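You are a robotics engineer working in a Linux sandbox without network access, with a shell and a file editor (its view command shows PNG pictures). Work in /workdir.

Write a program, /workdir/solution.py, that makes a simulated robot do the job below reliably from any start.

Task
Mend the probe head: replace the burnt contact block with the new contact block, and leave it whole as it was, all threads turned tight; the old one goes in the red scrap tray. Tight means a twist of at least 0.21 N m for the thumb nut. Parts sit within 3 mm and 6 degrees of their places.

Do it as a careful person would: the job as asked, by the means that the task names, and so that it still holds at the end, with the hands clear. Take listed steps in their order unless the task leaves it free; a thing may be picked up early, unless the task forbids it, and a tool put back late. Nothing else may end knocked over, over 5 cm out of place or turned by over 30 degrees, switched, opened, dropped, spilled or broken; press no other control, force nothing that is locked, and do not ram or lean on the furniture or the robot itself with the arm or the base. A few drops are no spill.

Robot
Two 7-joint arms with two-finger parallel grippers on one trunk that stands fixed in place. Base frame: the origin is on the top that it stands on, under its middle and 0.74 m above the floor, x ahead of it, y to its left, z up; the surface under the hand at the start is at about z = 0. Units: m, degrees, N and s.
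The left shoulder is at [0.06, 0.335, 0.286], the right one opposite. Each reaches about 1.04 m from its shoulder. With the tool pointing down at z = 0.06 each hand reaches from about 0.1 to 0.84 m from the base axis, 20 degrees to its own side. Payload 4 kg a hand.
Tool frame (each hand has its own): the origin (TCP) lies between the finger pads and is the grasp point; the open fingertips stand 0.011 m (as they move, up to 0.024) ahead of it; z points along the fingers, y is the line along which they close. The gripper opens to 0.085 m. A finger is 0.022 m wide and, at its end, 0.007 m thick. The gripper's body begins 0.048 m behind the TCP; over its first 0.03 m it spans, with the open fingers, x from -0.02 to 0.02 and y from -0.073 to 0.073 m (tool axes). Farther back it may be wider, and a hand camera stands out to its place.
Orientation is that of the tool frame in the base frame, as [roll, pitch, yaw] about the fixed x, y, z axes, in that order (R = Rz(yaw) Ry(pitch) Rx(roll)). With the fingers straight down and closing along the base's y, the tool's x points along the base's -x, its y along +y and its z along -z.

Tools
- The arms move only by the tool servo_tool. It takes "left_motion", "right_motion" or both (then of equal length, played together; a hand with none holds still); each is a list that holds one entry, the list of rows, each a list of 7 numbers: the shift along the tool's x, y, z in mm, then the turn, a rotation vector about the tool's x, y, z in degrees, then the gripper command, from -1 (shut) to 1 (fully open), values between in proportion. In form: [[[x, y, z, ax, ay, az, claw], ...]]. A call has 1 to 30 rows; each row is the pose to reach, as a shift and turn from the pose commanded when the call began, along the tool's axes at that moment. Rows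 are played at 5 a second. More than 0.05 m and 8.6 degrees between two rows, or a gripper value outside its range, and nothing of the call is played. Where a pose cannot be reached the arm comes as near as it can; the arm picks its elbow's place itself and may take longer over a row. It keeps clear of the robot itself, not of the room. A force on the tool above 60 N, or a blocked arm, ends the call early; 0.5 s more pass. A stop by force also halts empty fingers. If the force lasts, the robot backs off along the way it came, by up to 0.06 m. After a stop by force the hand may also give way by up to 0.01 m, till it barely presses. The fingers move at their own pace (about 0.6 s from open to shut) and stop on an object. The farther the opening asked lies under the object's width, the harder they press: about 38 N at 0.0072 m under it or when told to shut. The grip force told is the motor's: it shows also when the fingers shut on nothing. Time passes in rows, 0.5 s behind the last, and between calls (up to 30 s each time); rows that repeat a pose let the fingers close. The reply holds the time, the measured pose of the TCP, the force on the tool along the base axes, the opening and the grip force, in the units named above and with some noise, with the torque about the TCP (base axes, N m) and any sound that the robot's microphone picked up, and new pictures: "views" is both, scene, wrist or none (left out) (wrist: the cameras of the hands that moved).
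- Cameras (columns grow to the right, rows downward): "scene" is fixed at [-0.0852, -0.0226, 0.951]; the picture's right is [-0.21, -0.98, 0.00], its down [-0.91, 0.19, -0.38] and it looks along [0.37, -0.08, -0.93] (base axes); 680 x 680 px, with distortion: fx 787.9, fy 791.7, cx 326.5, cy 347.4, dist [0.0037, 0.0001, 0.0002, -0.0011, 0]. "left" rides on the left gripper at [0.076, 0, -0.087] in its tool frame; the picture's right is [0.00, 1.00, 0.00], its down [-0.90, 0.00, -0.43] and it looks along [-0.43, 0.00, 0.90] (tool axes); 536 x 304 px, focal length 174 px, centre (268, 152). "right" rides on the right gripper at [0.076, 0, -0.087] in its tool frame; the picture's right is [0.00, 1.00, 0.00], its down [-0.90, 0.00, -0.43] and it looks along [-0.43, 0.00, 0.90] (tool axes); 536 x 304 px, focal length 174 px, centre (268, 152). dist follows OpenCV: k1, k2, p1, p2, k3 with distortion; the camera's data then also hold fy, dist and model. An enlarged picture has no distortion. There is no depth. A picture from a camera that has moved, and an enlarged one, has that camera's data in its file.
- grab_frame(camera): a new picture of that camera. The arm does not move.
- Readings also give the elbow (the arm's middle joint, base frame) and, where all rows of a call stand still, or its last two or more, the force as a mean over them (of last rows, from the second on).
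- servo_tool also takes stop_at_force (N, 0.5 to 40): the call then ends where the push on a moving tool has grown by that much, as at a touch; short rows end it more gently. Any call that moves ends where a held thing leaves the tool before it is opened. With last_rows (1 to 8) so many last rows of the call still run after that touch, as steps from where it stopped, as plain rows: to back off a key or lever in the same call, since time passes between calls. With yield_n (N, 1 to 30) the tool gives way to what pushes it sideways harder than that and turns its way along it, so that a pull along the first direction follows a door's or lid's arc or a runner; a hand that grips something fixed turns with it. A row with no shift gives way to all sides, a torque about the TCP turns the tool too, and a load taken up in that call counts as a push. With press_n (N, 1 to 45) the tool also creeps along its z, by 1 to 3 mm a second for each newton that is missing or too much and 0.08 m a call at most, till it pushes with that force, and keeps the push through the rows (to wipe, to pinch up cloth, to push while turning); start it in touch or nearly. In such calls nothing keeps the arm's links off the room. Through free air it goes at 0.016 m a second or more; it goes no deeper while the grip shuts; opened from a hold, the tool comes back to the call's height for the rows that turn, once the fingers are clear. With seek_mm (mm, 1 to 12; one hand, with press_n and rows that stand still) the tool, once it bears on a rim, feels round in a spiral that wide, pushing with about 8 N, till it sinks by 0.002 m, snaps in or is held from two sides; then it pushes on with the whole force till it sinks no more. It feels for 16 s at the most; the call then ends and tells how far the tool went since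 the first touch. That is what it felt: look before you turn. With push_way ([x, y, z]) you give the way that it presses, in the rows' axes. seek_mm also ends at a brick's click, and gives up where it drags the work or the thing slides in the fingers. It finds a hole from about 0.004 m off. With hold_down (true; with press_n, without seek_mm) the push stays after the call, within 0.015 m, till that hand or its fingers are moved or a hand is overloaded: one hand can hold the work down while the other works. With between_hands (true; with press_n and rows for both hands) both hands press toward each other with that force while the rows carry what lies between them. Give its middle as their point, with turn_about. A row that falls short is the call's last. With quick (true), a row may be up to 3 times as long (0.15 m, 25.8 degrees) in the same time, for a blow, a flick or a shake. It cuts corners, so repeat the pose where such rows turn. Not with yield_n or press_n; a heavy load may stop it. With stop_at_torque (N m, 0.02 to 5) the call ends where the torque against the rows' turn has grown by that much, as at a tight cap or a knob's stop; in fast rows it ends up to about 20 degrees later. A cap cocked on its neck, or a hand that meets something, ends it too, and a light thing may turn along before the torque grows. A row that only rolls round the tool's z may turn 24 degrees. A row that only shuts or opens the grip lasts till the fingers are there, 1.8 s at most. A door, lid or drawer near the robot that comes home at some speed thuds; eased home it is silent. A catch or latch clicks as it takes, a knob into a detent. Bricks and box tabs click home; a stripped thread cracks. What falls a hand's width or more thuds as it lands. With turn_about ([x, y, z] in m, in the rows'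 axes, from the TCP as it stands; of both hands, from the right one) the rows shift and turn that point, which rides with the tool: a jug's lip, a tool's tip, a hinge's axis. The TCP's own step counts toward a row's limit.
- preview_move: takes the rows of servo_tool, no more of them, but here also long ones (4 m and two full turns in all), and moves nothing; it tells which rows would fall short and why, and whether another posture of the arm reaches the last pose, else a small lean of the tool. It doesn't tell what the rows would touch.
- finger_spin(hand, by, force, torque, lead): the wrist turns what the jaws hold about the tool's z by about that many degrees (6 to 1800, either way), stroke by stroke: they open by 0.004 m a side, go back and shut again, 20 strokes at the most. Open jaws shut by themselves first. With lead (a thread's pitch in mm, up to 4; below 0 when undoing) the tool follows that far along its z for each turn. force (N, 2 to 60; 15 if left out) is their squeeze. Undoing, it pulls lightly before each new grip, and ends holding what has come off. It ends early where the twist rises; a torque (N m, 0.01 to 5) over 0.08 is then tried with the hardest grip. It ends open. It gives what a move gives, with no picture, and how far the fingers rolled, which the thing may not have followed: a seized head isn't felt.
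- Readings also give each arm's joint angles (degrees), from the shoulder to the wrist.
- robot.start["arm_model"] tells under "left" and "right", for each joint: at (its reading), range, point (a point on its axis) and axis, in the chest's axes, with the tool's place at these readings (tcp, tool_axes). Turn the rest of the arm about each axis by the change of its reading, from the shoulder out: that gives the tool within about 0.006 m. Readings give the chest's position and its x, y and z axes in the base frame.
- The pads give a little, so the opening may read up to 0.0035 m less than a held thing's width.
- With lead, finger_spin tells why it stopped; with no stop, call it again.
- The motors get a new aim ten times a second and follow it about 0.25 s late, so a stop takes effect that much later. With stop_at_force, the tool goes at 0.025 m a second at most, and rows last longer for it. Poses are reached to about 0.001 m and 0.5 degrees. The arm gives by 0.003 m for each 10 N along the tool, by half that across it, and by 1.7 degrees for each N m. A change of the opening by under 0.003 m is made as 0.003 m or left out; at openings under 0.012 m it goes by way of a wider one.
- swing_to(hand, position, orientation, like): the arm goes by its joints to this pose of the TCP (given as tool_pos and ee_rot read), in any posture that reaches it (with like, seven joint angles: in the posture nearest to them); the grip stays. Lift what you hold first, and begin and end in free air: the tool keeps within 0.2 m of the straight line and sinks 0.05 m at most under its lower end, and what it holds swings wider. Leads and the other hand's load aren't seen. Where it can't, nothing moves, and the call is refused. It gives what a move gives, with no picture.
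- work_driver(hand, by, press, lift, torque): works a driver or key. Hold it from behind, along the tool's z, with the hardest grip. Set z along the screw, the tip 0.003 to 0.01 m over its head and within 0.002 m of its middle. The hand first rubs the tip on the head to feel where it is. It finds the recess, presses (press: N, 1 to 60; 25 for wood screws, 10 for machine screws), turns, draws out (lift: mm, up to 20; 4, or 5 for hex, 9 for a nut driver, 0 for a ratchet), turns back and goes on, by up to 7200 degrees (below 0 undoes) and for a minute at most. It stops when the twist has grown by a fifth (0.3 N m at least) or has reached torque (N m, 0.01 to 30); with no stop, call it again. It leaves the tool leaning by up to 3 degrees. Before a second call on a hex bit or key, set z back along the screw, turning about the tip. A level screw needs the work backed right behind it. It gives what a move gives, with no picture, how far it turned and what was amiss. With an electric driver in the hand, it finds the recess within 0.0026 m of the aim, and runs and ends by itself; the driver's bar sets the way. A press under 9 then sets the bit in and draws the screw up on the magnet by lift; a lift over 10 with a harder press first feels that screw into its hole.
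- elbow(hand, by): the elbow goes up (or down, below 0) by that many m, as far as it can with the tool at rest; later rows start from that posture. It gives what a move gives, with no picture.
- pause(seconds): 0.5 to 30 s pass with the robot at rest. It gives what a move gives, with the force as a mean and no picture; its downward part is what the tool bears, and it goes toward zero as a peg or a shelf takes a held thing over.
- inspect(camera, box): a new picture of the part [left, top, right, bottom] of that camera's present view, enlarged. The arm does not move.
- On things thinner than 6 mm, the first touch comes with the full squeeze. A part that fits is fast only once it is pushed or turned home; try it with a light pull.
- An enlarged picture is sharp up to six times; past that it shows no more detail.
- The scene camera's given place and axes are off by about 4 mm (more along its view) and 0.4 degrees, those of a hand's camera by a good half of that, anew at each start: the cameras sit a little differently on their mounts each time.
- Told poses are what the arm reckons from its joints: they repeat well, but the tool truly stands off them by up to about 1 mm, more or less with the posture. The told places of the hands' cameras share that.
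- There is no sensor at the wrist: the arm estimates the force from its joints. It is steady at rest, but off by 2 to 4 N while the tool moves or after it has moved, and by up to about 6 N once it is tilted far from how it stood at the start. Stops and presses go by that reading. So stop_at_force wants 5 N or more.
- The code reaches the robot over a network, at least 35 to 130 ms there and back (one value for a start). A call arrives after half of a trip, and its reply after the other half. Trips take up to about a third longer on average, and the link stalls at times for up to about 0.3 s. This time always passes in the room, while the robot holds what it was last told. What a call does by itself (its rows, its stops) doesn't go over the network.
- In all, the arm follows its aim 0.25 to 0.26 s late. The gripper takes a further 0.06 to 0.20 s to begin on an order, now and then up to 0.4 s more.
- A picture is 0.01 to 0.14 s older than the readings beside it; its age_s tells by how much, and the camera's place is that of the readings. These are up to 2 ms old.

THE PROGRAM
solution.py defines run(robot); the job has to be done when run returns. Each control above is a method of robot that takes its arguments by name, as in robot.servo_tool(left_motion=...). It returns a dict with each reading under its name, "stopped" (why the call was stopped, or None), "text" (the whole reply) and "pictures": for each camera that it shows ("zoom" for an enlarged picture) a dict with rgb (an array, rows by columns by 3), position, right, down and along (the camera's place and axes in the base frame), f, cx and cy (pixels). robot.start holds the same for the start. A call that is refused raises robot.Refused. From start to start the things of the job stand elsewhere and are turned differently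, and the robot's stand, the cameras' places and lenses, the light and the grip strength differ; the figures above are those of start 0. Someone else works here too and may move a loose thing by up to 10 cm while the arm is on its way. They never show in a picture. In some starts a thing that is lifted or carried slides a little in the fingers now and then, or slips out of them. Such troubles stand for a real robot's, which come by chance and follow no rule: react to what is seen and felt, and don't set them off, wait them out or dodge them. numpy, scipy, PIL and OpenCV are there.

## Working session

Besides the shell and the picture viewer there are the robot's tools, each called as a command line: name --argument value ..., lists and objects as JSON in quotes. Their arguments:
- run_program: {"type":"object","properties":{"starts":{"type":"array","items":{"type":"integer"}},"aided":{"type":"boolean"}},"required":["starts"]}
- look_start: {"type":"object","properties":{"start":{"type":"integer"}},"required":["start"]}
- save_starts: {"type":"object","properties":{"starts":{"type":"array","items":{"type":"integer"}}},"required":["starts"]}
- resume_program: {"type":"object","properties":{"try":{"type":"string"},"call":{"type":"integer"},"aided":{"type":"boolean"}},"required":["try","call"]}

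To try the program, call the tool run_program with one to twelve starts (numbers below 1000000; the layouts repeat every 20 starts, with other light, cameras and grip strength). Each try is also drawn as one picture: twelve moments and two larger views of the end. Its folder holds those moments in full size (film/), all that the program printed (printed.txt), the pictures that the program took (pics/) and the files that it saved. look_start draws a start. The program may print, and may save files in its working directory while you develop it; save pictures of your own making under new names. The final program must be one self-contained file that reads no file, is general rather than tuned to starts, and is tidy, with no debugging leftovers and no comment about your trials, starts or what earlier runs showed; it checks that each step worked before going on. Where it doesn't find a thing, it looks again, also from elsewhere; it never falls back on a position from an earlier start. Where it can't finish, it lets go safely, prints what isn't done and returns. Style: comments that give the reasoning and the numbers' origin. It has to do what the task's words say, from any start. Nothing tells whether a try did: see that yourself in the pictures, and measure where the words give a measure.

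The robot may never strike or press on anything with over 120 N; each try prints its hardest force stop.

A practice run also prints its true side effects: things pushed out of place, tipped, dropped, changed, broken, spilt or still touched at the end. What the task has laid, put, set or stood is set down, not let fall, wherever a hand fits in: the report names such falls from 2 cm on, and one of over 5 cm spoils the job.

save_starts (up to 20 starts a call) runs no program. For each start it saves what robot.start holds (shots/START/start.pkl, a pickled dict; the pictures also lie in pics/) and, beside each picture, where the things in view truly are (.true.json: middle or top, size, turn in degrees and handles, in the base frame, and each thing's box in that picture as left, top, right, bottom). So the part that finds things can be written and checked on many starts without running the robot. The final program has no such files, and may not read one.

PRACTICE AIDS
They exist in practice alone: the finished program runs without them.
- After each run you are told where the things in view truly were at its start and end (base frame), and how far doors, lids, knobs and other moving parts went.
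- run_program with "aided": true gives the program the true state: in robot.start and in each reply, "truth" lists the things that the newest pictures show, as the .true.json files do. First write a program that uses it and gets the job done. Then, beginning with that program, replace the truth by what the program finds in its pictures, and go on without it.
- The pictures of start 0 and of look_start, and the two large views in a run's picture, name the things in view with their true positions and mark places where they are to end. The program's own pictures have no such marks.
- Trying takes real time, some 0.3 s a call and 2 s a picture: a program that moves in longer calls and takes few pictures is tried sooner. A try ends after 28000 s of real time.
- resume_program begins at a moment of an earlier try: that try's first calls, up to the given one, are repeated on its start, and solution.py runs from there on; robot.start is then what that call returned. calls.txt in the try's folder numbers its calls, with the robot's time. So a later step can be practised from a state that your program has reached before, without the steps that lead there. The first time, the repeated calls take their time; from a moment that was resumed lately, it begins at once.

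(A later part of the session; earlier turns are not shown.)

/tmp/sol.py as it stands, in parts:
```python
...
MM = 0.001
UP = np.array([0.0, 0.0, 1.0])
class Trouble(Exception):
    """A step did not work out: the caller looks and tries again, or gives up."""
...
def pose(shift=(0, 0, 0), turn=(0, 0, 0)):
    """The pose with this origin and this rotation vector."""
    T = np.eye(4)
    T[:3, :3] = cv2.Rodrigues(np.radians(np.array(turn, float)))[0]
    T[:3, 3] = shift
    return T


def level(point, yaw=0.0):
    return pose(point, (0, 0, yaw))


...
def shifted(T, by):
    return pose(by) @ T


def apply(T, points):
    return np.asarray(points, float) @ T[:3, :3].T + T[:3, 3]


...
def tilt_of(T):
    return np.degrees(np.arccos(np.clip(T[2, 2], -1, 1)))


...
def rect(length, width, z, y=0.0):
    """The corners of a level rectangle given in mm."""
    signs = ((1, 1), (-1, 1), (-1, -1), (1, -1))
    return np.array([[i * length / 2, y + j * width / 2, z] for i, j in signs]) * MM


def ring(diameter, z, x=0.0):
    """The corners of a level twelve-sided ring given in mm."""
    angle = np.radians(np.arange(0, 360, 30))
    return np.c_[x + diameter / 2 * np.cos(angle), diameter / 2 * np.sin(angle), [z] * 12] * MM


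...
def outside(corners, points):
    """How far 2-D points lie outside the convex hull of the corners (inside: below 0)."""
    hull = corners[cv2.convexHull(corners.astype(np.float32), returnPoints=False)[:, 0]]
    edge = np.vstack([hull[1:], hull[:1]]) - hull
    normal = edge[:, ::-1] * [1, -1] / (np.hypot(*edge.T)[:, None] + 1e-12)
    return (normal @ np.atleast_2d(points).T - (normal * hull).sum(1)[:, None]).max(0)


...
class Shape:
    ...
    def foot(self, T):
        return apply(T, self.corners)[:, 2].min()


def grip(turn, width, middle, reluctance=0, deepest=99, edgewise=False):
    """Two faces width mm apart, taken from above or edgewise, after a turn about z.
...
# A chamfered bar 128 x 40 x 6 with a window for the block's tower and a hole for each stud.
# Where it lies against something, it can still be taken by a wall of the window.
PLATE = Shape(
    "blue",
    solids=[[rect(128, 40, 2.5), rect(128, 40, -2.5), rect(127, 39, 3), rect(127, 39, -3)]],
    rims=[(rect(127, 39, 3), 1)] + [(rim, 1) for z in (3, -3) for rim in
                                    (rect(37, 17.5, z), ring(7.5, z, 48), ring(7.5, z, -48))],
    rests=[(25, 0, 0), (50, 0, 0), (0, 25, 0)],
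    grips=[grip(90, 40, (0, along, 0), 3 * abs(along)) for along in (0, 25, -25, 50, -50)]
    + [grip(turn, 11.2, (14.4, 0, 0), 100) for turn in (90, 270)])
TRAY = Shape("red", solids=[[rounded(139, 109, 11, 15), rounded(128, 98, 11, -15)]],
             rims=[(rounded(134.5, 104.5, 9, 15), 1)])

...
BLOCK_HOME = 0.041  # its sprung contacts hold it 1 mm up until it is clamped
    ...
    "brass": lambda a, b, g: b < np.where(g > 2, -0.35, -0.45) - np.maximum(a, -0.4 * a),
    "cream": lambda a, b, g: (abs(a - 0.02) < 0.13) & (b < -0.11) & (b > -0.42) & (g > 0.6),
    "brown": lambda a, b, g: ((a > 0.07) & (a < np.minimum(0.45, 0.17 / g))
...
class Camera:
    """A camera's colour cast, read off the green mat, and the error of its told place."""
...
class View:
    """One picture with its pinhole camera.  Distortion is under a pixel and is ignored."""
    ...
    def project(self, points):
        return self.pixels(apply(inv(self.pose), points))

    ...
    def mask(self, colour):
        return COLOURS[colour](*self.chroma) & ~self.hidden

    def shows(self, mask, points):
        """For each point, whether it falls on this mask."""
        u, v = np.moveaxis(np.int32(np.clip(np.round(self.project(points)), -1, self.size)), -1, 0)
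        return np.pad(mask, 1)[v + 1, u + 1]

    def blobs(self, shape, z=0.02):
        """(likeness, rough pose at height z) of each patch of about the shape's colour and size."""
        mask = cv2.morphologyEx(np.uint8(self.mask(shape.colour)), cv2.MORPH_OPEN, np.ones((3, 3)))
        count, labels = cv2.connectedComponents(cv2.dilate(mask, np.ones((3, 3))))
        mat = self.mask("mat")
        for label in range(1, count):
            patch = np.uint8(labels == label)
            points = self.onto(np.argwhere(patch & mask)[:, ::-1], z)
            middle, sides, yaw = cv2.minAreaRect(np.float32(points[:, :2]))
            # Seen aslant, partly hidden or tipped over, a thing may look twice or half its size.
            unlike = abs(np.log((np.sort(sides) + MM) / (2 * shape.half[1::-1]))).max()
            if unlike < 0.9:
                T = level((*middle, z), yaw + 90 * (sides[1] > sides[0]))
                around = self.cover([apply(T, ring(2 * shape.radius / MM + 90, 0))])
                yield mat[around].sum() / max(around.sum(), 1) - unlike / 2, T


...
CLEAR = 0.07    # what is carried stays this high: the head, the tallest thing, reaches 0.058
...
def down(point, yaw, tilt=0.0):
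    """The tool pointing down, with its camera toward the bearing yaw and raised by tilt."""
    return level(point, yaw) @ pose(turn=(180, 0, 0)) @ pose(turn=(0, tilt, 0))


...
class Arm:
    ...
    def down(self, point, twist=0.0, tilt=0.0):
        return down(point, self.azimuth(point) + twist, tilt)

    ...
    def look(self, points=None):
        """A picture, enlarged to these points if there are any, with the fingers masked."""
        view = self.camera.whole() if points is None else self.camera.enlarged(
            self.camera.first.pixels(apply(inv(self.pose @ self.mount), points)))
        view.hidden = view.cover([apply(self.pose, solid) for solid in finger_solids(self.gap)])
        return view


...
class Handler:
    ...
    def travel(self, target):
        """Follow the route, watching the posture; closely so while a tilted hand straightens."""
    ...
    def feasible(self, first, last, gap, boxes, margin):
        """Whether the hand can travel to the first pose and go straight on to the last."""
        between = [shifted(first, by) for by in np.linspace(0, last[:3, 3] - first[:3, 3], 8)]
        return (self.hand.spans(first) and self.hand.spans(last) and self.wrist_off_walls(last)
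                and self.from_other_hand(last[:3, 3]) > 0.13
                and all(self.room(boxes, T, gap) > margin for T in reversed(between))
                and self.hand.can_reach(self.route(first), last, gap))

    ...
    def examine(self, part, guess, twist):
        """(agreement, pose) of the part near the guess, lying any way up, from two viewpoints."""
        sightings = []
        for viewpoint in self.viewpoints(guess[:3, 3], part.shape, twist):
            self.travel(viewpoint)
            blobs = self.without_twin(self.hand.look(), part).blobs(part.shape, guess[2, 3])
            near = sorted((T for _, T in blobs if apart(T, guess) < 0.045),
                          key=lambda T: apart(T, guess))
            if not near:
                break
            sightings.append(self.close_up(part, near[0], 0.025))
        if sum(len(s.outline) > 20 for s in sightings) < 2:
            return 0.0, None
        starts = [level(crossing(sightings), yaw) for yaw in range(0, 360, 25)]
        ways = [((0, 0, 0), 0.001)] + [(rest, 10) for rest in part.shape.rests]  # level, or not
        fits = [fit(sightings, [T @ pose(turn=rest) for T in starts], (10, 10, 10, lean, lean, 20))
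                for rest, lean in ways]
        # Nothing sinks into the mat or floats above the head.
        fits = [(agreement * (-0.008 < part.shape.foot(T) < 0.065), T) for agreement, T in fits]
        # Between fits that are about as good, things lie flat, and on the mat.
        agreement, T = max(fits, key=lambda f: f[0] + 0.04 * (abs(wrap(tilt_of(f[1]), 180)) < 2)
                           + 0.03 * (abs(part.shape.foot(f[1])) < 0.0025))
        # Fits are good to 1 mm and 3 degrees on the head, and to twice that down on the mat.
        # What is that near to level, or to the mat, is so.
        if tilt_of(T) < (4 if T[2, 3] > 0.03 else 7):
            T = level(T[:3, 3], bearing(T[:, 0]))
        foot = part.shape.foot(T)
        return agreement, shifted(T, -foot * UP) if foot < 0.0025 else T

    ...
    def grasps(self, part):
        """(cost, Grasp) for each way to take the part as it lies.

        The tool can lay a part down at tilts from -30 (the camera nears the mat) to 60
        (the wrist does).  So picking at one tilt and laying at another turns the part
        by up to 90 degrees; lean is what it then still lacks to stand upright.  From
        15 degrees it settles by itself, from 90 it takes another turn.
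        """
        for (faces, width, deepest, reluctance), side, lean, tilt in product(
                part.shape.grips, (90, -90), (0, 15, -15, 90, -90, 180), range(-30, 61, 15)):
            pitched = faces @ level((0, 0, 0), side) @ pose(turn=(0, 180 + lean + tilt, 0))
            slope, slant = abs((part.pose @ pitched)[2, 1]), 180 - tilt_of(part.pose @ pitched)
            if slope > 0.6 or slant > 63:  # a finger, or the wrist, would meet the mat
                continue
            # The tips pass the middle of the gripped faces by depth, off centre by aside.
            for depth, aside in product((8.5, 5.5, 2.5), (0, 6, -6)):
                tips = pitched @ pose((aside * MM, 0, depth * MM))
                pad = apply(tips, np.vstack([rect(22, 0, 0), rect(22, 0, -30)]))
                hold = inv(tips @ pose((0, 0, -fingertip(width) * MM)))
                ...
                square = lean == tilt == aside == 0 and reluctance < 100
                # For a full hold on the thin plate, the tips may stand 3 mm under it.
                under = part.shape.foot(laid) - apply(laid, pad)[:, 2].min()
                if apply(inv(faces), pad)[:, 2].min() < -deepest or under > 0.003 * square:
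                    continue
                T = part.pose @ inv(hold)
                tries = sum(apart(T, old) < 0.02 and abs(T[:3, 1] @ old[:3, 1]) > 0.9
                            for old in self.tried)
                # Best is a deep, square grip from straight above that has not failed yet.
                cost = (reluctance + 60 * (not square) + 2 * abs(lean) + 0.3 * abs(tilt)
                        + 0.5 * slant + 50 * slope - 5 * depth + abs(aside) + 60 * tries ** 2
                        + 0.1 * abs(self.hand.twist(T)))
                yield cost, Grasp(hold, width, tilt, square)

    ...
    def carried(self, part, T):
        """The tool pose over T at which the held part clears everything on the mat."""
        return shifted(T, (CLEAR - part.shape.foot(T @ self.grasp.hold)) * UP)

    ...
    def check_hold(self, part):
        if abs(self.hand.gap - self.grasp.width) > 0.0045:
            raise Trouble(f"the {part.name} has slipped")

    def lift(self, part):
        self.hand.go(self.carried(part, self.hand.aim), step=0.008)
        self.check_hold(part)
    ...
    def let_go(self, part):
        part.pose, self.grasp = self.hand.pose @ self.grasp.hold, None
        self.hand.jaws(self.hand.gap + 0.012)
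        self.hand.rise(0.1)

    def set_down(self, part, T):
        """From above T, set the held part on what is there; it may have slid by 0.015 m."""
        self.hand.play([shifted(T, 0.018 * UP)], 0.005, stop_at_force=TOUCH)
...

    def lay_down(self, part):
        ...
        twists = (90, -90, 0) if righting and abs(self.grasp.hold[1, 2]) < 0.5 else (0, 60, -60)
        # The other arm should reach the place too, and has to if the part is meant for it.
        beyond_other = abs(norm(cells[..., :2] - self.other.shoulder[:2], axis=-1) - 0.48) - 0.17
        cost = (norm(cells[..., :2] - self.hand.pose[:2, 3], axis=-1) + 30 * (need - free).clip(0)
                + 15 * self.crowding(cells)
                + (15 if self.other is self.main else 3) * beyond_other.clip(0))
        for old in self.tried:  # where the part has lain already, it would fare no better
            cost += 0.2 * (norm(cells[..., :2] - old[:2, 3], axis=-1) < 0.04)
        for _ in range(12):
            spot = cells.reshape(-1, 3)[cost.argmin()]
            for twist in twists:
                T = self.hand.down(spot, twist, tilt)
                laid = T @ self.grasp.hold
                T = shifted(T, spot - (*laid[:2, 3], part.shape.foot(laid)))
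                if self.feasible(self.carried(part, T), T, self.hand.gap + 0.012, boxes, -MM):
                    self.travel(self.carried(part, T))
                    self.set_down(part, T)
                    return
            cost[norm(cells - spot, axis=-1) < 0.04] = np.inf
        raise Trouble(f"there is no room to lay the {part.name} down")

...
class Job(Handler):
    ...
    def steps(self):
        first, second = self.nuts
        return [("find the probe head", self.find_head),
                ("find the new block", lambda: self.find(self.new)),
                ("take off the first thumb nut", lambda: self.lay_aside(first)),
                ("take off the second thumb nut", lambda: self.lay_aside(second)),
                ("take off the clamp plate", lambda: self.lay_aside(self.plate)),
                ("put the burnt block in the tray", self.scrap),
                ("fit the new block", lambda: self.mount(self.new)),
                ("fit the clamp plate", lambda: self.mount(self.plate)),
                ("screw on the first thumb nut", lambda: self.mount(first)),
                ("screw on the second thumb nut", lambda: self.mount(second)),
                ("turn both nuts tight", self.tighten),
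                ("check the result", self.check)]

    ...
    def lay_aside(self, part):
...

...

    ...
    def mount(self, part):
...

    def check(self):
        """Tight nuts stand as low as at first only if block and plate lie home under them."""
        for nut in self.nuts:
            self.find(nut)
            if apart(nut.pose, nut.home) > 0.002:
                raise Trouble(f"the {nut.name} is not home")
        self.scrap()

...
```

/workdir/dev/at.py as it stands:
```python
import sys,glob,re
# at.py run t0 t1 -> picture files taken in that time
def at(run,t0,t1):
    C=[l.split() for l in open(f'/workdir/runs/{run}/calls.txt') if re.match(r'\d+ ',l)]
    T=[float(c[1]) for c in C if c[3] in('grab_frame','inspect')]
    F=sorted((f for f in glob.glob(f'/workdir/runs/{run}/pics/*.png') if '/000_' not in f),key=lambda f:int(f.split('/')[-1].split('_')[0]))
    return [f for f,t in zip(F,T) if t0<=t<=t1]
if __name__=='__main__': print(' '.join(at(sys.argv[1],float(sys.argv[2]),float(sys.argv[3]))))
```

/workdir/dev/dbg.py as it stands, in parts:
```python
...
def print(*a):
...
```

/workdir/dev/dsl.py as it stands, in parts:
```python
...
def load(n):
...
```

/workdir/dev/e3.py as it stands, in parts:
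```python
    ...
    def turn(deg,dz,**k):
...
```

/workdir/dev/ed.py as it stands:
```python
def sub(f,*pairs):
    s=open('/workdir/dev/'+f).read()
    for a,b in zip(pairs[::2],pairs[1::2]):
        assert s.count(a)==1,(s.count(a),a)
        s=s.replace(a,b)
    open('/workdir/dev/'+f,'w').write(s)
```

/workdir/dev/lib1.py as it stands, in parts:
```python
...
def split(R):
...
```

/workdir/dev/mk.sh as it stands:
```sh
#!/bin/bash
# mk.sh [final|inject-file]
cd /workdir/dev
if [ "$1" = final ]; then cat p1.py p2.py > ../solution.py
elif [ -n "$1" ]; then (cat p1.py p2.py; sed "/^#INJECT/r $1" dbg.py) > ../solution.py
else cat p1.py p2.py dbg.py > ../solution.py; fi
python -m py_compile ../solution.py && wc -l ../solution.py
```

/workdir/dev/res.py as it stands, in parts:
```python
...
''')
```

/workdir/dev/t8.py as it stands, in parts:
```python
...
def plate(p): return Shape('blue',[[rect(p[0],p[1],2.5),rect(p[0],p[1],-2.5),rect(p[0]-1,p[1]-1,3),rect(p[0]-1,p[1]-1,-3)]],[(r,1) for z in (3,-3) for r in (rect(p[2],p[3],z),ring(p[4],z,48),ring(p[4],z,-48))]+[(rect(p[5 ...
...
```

View /tmp/a.png

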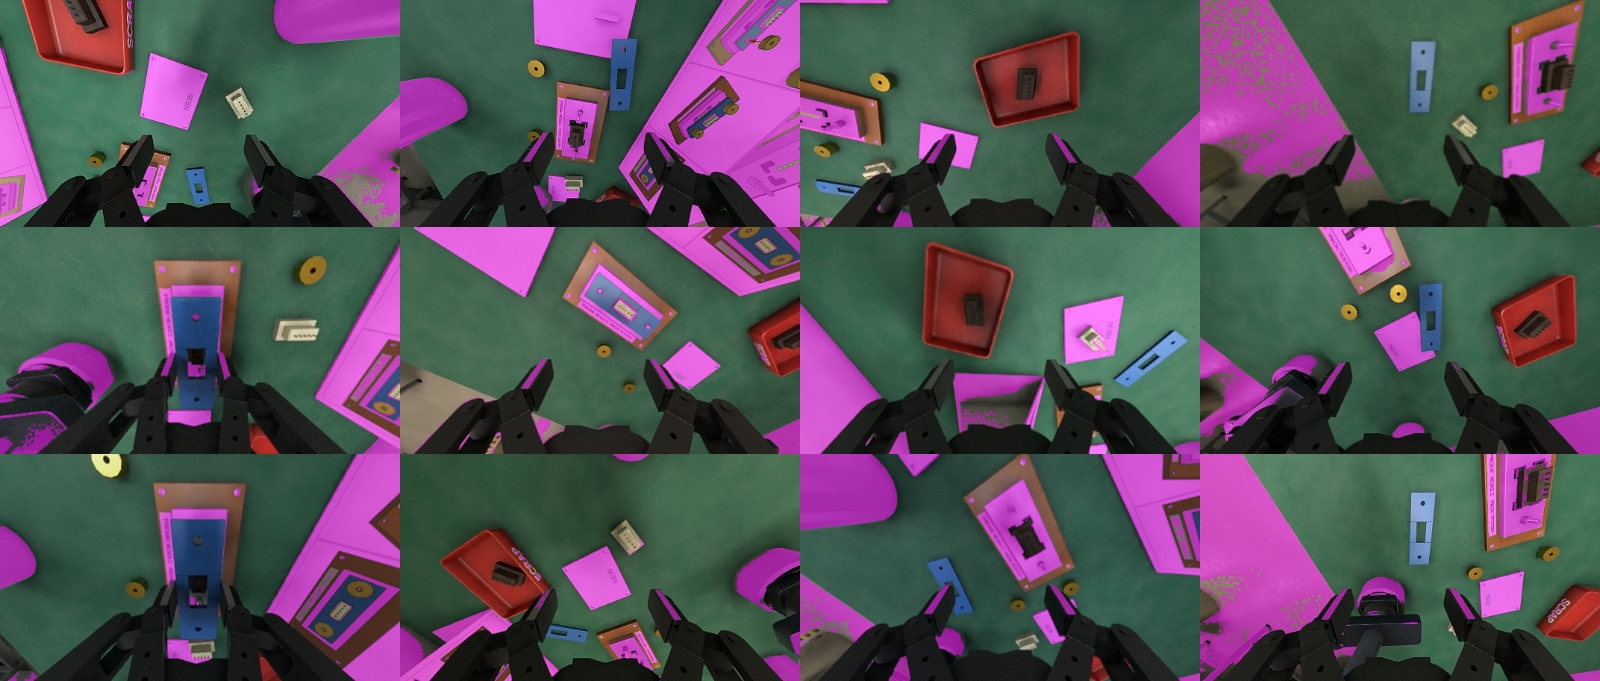

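View /tmp/m.png

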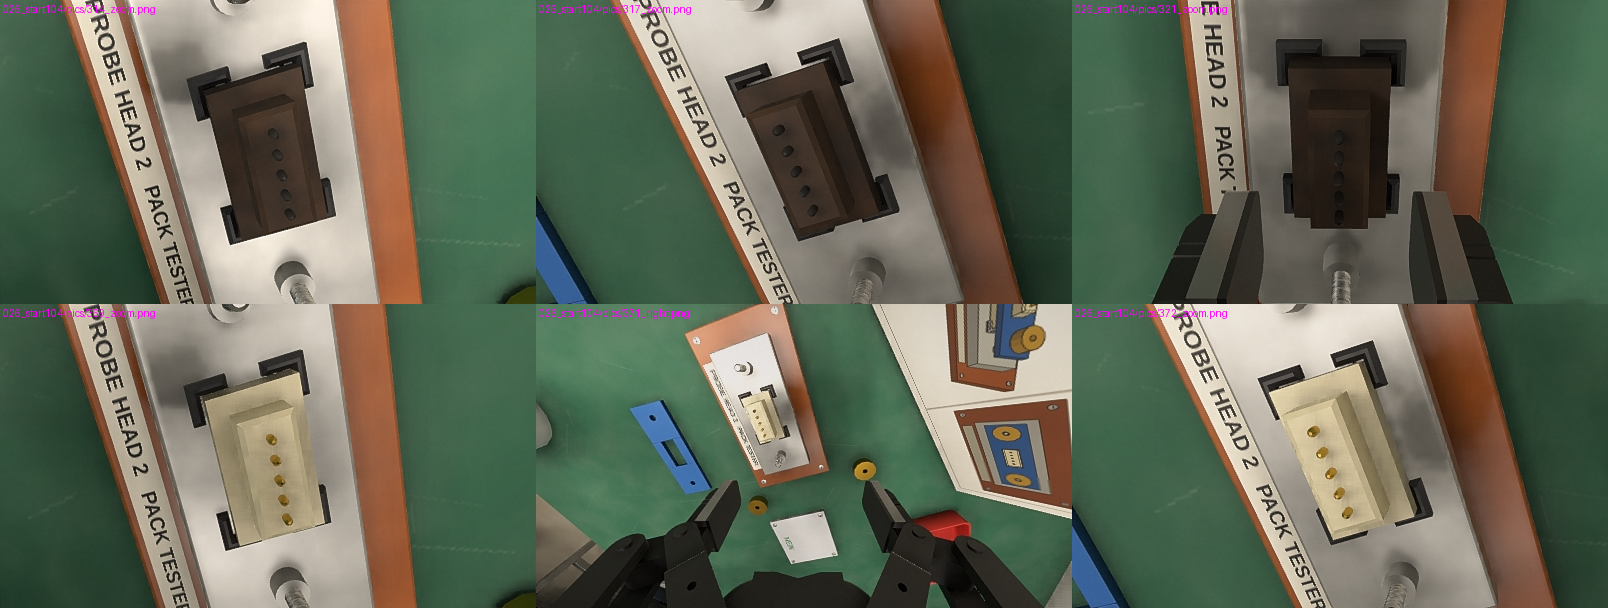

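```bash
cd /workdir/dev && python - <<'E'
from ed import sub
sub('p1.py',
'''# Where it lies against something, it can still be taken by a wall of the window.
''','''# Where it lies against something, or stands on edge, it is taken by a wall of the window.
''',
'''    rims=[(rect(127, 39, 3), 1)] + [(rim, 1) for z in (3, -3) for rim in
                                    (rect(37, 17.5, z), ring(7.5, z, 48), ring(7.5, z, -48))],
    rests=[(25, 0, 0), (50, 0, 0), (0, 25, 0)],
''','''    rims=[(rect(127, 39, 3), 1), (rect(127, 39, -3), -1)]
    + [(rim, side) for z in (3, -3) for side in (1, -1)
       for rim in (rect(37, 17.5, z), ring(7.5, z, 48), ring(7.5, z, -48))],
    rests=[(25, 0, 0), (50, 0, 0), (90, 0, 0), (0, 25, 0)],
''',
'''    + [grip(turn, 11.2, (14.4, 0, 0), 100) for turn in (90, 270)])
''','''    + [grip(turn, 11.2, (14.4, 0, 0), 100) for turn in (90, 270)]
    + [grip(turn, 6, (14.4, 0, 0), 200, edgewise=True) for turn in (90, 270)])
''',
'''    "cream": lambda''','''    "white": lambda a, b, g: (abs(a) < 0.15) & (abs(b) < 0.15) & (g > 0.8),
    "cream": lambda''',
'''            # Seen aslant, partly hidden or tipped over, a thing may look twice or half its size.
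            unlike = abs(np.log((np.sort(sides) + MM) / (2 * shape.half[1::-1]))).max()
            if unlike < 0.9:
''','''            # Seen aslant, partly hidden or tipped over, a thing may look twice or half its size.
            # On edge it keeps its length, but may be as narrow as it is high.
            width, length = np.log((np.sort(sides) + MM) / (2 * shape.half[1::-1]))
            unlike = max(abs(width), abs(length))
            if unlike < 0.9 or (abs(length) < 0.3 and width < 0 and min(sides) > shape.half[2]):
''')
sub('p2.py',
'''        # Fits are good to 1 mm and 3 degrees on the head, and to twice that down on the mat.
        # What is that near to level, or to the mat, is so.
        if tilt_of(T) < (4 if T[2, 3] > 0.03 else 7):
''','''        if part is self.plate and T[:3, 2] @ guess[:3, 2] < 0:
            T = T @ pose(turn=(180, 0, 0))  # both sides look alike: it has turned the shorter way
        # Fits are good to 1 mm and 3 degrees, and to twice that for small parts down on the mat.
        # What is that near to level, or to the mat, is so.
        if tilt_of(T) < (4 if T[2, 3] > 0.03 or part is self.plate else 7):
''',
'''        15 degrees it settles by itself, from 90 it takes another turn.
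        """
''','''        15 degrees it settles by itself, from 90 it takes another turn.
        """
        view = self.hand.look()
        white = view.mask("white")
''',
'''                # Best is a deep, square grip from straight above that has not failed yet.
                cost = (reluctance + 60 * (not square) + 2 * abs(lean) + 0.3 * abs(tilt)
                        + 0.5 * slant + 50 * slope - 5 * depth + abs(aside) + 60 * tries ** 2
                        + 0.1 * abs(self.hand.twist(T)))
''','''                # The white boards on the mat are 6 mm high: a finger that meets one grips askew.
                swept = apply(part.pose @ tips, np.vstack([rect(22, width / MM + more, 0)
                                                           for more in (8, 32)]))
                on_board = (swept[:, 2] < 0.01) & view.shows(white, swept)
                # Best is a deep, square grip from straight above that has not failed yet.
                cost = (reluctance + 60 * (not square) + 2 * abs(lean) + 0.3 * abs(tilt)
                        + 0.5 * slant + 50 * slope - 5 * depth + abs(aside) + 60 * tries ** 2
                        + 250 * on_board.any() + 0.1 * abs(self.hand.twist(T)))
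''',
'''        if abs(self.hand.gap - self.grasp.width) > 0.0045:
            raise Trouble(f"the {part.name} has slipped")
''','''        if abs(self.hand.gap - self.grasp.width) > 0.0045:
            if part.shape.foot(self.hand.pose @ self.grasp.hold) < CLEAR - 0.005:
                self.let_go(part)  # this low, the jaws may have shut on another part
            raise Trouble(f"the {part.name} has slipped")
''',
'''        for _ in range(12):
            spot = cells.reshape(-1, 3)[cost.argmin()]
            for twist in twists:
                T = self.hand.down(spot, twist, tilt)
                laid = T @ self.grasp.hold
                T = shifted(T, spot - (*laid[:2, 3], part.shape.foot(laid)))
                if self.feasible(self.carried(part, T), T, self.hand.gap + 0.012, boxes, -MM):
                    self.travel(self.carried(part, T))
                    self.set_down(part, T)
                    return
''','''        # Held on edge, the plate is leant well past its balance, so that it settles top up.
        roll = -40 * round(self.grasp.hold[1, 2]) * (part is self.plate)
        for _ in range(20):
            spot = cells.reshape(-1, 3)[cost.argmin()]
            for twist in twists:
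                T = self.hand.down(spot, twist, tilt) @ pose(turn=(roll, 0, 0))
                laid = T @ self.grasp.hold
                T = shifted(T, spot - (*laid[:2, 3], part.shape.foot(laid)))
                outline = apply(T @ self.grasp.hold, part.shape.corners)[:, :2]
                if outside(outline, cells[free <= 0][:, :2]).min() > 0.005 and self.feasible(
                        self.carried(part, T), T, self.hand.gap + 0.012, boxes, -MM):
                    self.travel(self.carried(part, T))
                    self.set_down(part, T)
                    return
''',
'''("fit the clamp plate", lambda: self.mount(self.plate)),''','''("fit the clamp plate", self.clamp),''',
'''    def check(self):
        """Tight nuts stand as low as at first only if block and plate lie home under them."""
''','''    def clamp(self):
        """Fit the plate.  It also rests on the bare studs, so the block must show in it."""
        top = apply(self.new.home, np.vstack([rect(x, 10, 11.5) for x in range(3, 31, 3)]))
        for _ in range(2):
            try:
                self.mount(self.plate)
                view = self.hand.look(apply(self.plate.home, PLATE.corners))
                if view.shows(view.mask("cream"), top).mean() > 0.3:
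                    return
            except self.troubles as trouble:
                print(f"  {trouble}")
            self.lay_aside(self.plate)
            self.mount(self.new)
        raise Trouble("the clamp plate does not go on over the new block")

    def check(self):
        """Tight nuts stand as low as at first only if nothing is caught under the plate."""
''')
E
cat p1.py p2.py > /tmp/sol.py
cat > t21.py <<'E'
import sys; sys.path.insert(0,'/tmp')
from sol import *; import json,glob,types
from at import at
def pic(f):
    d=json.load(open(f[:-3]+'json')); d['rgb']=cv2.imread(f)[...,::-1].copy(); return d
for d in sorted(glob.glob('/workdir/runs/02[67]_*')):
    run=d.split('/')[-1]; n=int(run.split('start')[1])%20
    try: th=[t for f in glob.glob(f'/workdir/shots/{n}/pics/*.true.json') for t in json.load(open(f))['things'] if t['name']=='clamp plate'][0]
    except IndexError: th=dict(centre=[.256,.131],yaw=-133)
    H=level((*th['centre'][:2],BLOCK_HOME),th['yaw']); top=apply(H,np.vstack([rect(x,10,11.5) for x in range(3,31,3)]))
    F=at(run,440,900); side=[x for x in at(run,10,40) if 'left' in x or 'right' in x][0].split('_')[-1][:-4]
    cam=Camera(types.SimpleNamespace(start=dict(pictures={side:pic(f'{d}/pics/000_{side}.png')})),side); o=[]
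    for p,f in zip(F,F[1:]):
        if side in p and 'zoom' in f:
            j=json.load(open(f[:-3]+'json'))
            if j['f']>560: continue
            v=View(pic(f),cam)
            if norm(v.project(H[:3,3])-v.size/2)<50: o.append('%.2f'%v.shows(v.mask('cream'),top).mean())
    print(run,*o)
E
python t21.py
```

```text
026_start100 0.00 0.05 1.00 1.00
026_start101 0.40 0.60 1.00 0.95
026_start102 0.00 0.05 0.50 0.97
026_start103 0.00 0.15 1.00 1.00
026_start104 0.00 0.00 0.90 0.90
026_start105 0.00 0.20 1.00 1.00 1.00
026_start106 0.00 0.17 1.00 1.00
026_start107 0.00 0.05 0.93 0.95
026_start108 0.00 0.00 1.00 1.00
026_start109 0.00 0.17 1.00 1.00
026_start110 0.00 0.20 1.00 1.00
026_start111 0.68 0.88 1.00 1.00 1.00
027_start112 0.20 0.17 0.47 1.00
027_start113 0.05 0.00 1.00 0.97
027_start114 0.00 0.03 1.00 1.00
027_start115 0.00 0.28 0.50 1.00
027_start116 0.07 0.33 1.00 1.00
027_start117 0.35 0.68 1.00 1.00 1.00
027_start118
027_start119 0.00 0.10 1.00 1.00
027_start126 0.00 0.30 0.93 0.95
027_start130 0.00 0.10 1.00 0.50
027_start141 0.00 0.20 0.90 0.95
027_start153 0.05 0.05 0.97 1.00
```

```bash
cd /workdir/dev && python - <<'E'
from ed import sub
sub('p2.py','''        if part is self.plate and T[:3, 2] @ guess[:3, 2] < 0:
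            T = T @ pose(turn=(180, 0, 0))  # both sides look alike: it has turned the shorter way
''','''        # The plate's sides look alike: its top is the one that faces up, or the way it leant.
        if part is self.plate and T[:3, 2] @ (guess[:3, 2] + UP) < 0:
            T = T @ pose(turn=(180, 0, 0))
''')
E
cd ..; python dev/res.py 118 275 148.3 -98 right 7:8 0:180,51,8,0 1:270,25,8,0 burnt:443,-168,21,-156 new:275,148,41,-98 tray:443,-168,15,-94 plate:290,-45,20,0 && dev/mk.sh rs.py
```

```text
1551 ../solution.py
```

resume_program --try "027_start118" --call 353 --aided true

```text
start 118: the program ran to its end; ended at 753 s after 130 calls; force stops 0; side effects: none; picture: runs/030_start118/film.png
truly, at the start (base frame, m): new contact block middle [0.142, 0.182, 0.017], turned -51.0 degrees; clamp plate middle [0.275, 0.148, 0.039], turned -98.0 degrees; thumb nut middle [0.282, 0.196, 0.05], turned -98.0 degrees; thumb nut middle [0.268, 0.101, 0.05], turned -98.0 degrees; burnt contact block middle [0.275, 0.148, 0.04], turned -98.0 degrees; red scrap tray top [0.443, -0.168, 0.004], turned -94.0 degrees; red scrap tray middle [0.443, -0.168, 0.015], turned -94.0 degrees; leaflet middle [0.571, 0.222, 0.133], turned -108.0 degrees
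truly, at the end (base frame, m): new contact block middle [0.275, 0.148, 0.041], turned -98.0 degrees; clamp plate middle [0.276, 0.148, 0.039], turned -98.0 degrees; thumb nut middle [0.18, 0.051, 0.008], turned 153.0 degrees; thumb nut middle [0.27, 0.025, 0.008], turned 143.0 degrees; burnt contact block middle [0.443, -0.168, 0.021], turned -156.0 degrees; red scrap tray top [0.443, -0.168, 0.004], turned -94.0 degrees; leaflet middle [0.571, 0.222, 0.133], turned -108.0 degrees; red scrap tray middle [0.443, -0.168, 0.015], turned -94.0 degrees
clock 750 calls 130 real 117
```

resume_program --try "027_start118" --call 370 --aided true

```text
start 118: the program ran to its end; ended at 763 s after 117 calls; force stops 1, the hardest at 60 N; side effects: none; picture: runs/031_start118/film.png
truly, at the start (base frame, m): new contact block middle [0.142, 0.182, 0.017], turned -51.0 degrees; clamp plate middle [0.275, 0.148, 0.039], turned -98.0 degrees; thumb nut middle [0.282, 0.196, 0.05], turned -98.0 degrees; thumb nut middle [0.268, 0.101, 0.05], turned -98.0 degrees; burnt contact block middle [0.275, 0.148, 0.04], turned -98.0 degrees; red scrap tray top [0.443, -0.168, 0.004], turned -94.0 degrees; red scrap tray middle [0.443, -0.168, 0.015], turned -94.0 degrees; leaflet middle [0.571, 0.222, 0.133], turned -108.0 degrees
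truly, at the end (base frame, m): new contact block middle [0.276, 0.148, 0.041], turned -98.0 degrees; clamp plate middle [0.276, 0.148, 0.039], turned -98.0 degrees; thumb nut middle [0.18, 0.051, 0.008], turned 153.0 degrees; thumb nut middle [0.27, 0.025, 0.008], turned 143.0 degrees; burnt contact block middle [0.443, -0.168, 0.021], turned -156.0 degrees; red scrap tray top [0.443, -0.168, 0.004], turned -94.0 degrees; leaflet middle [0.571, 0.222, 0.133], turned -108.0 degrees; red scrap tray middle [0.443, -0.168, 0.015], turned -94.0 degrees
682   there is nothing under the clamp plate
696   the clamp plate has slipped
clock 760 calls 117 real 111
```

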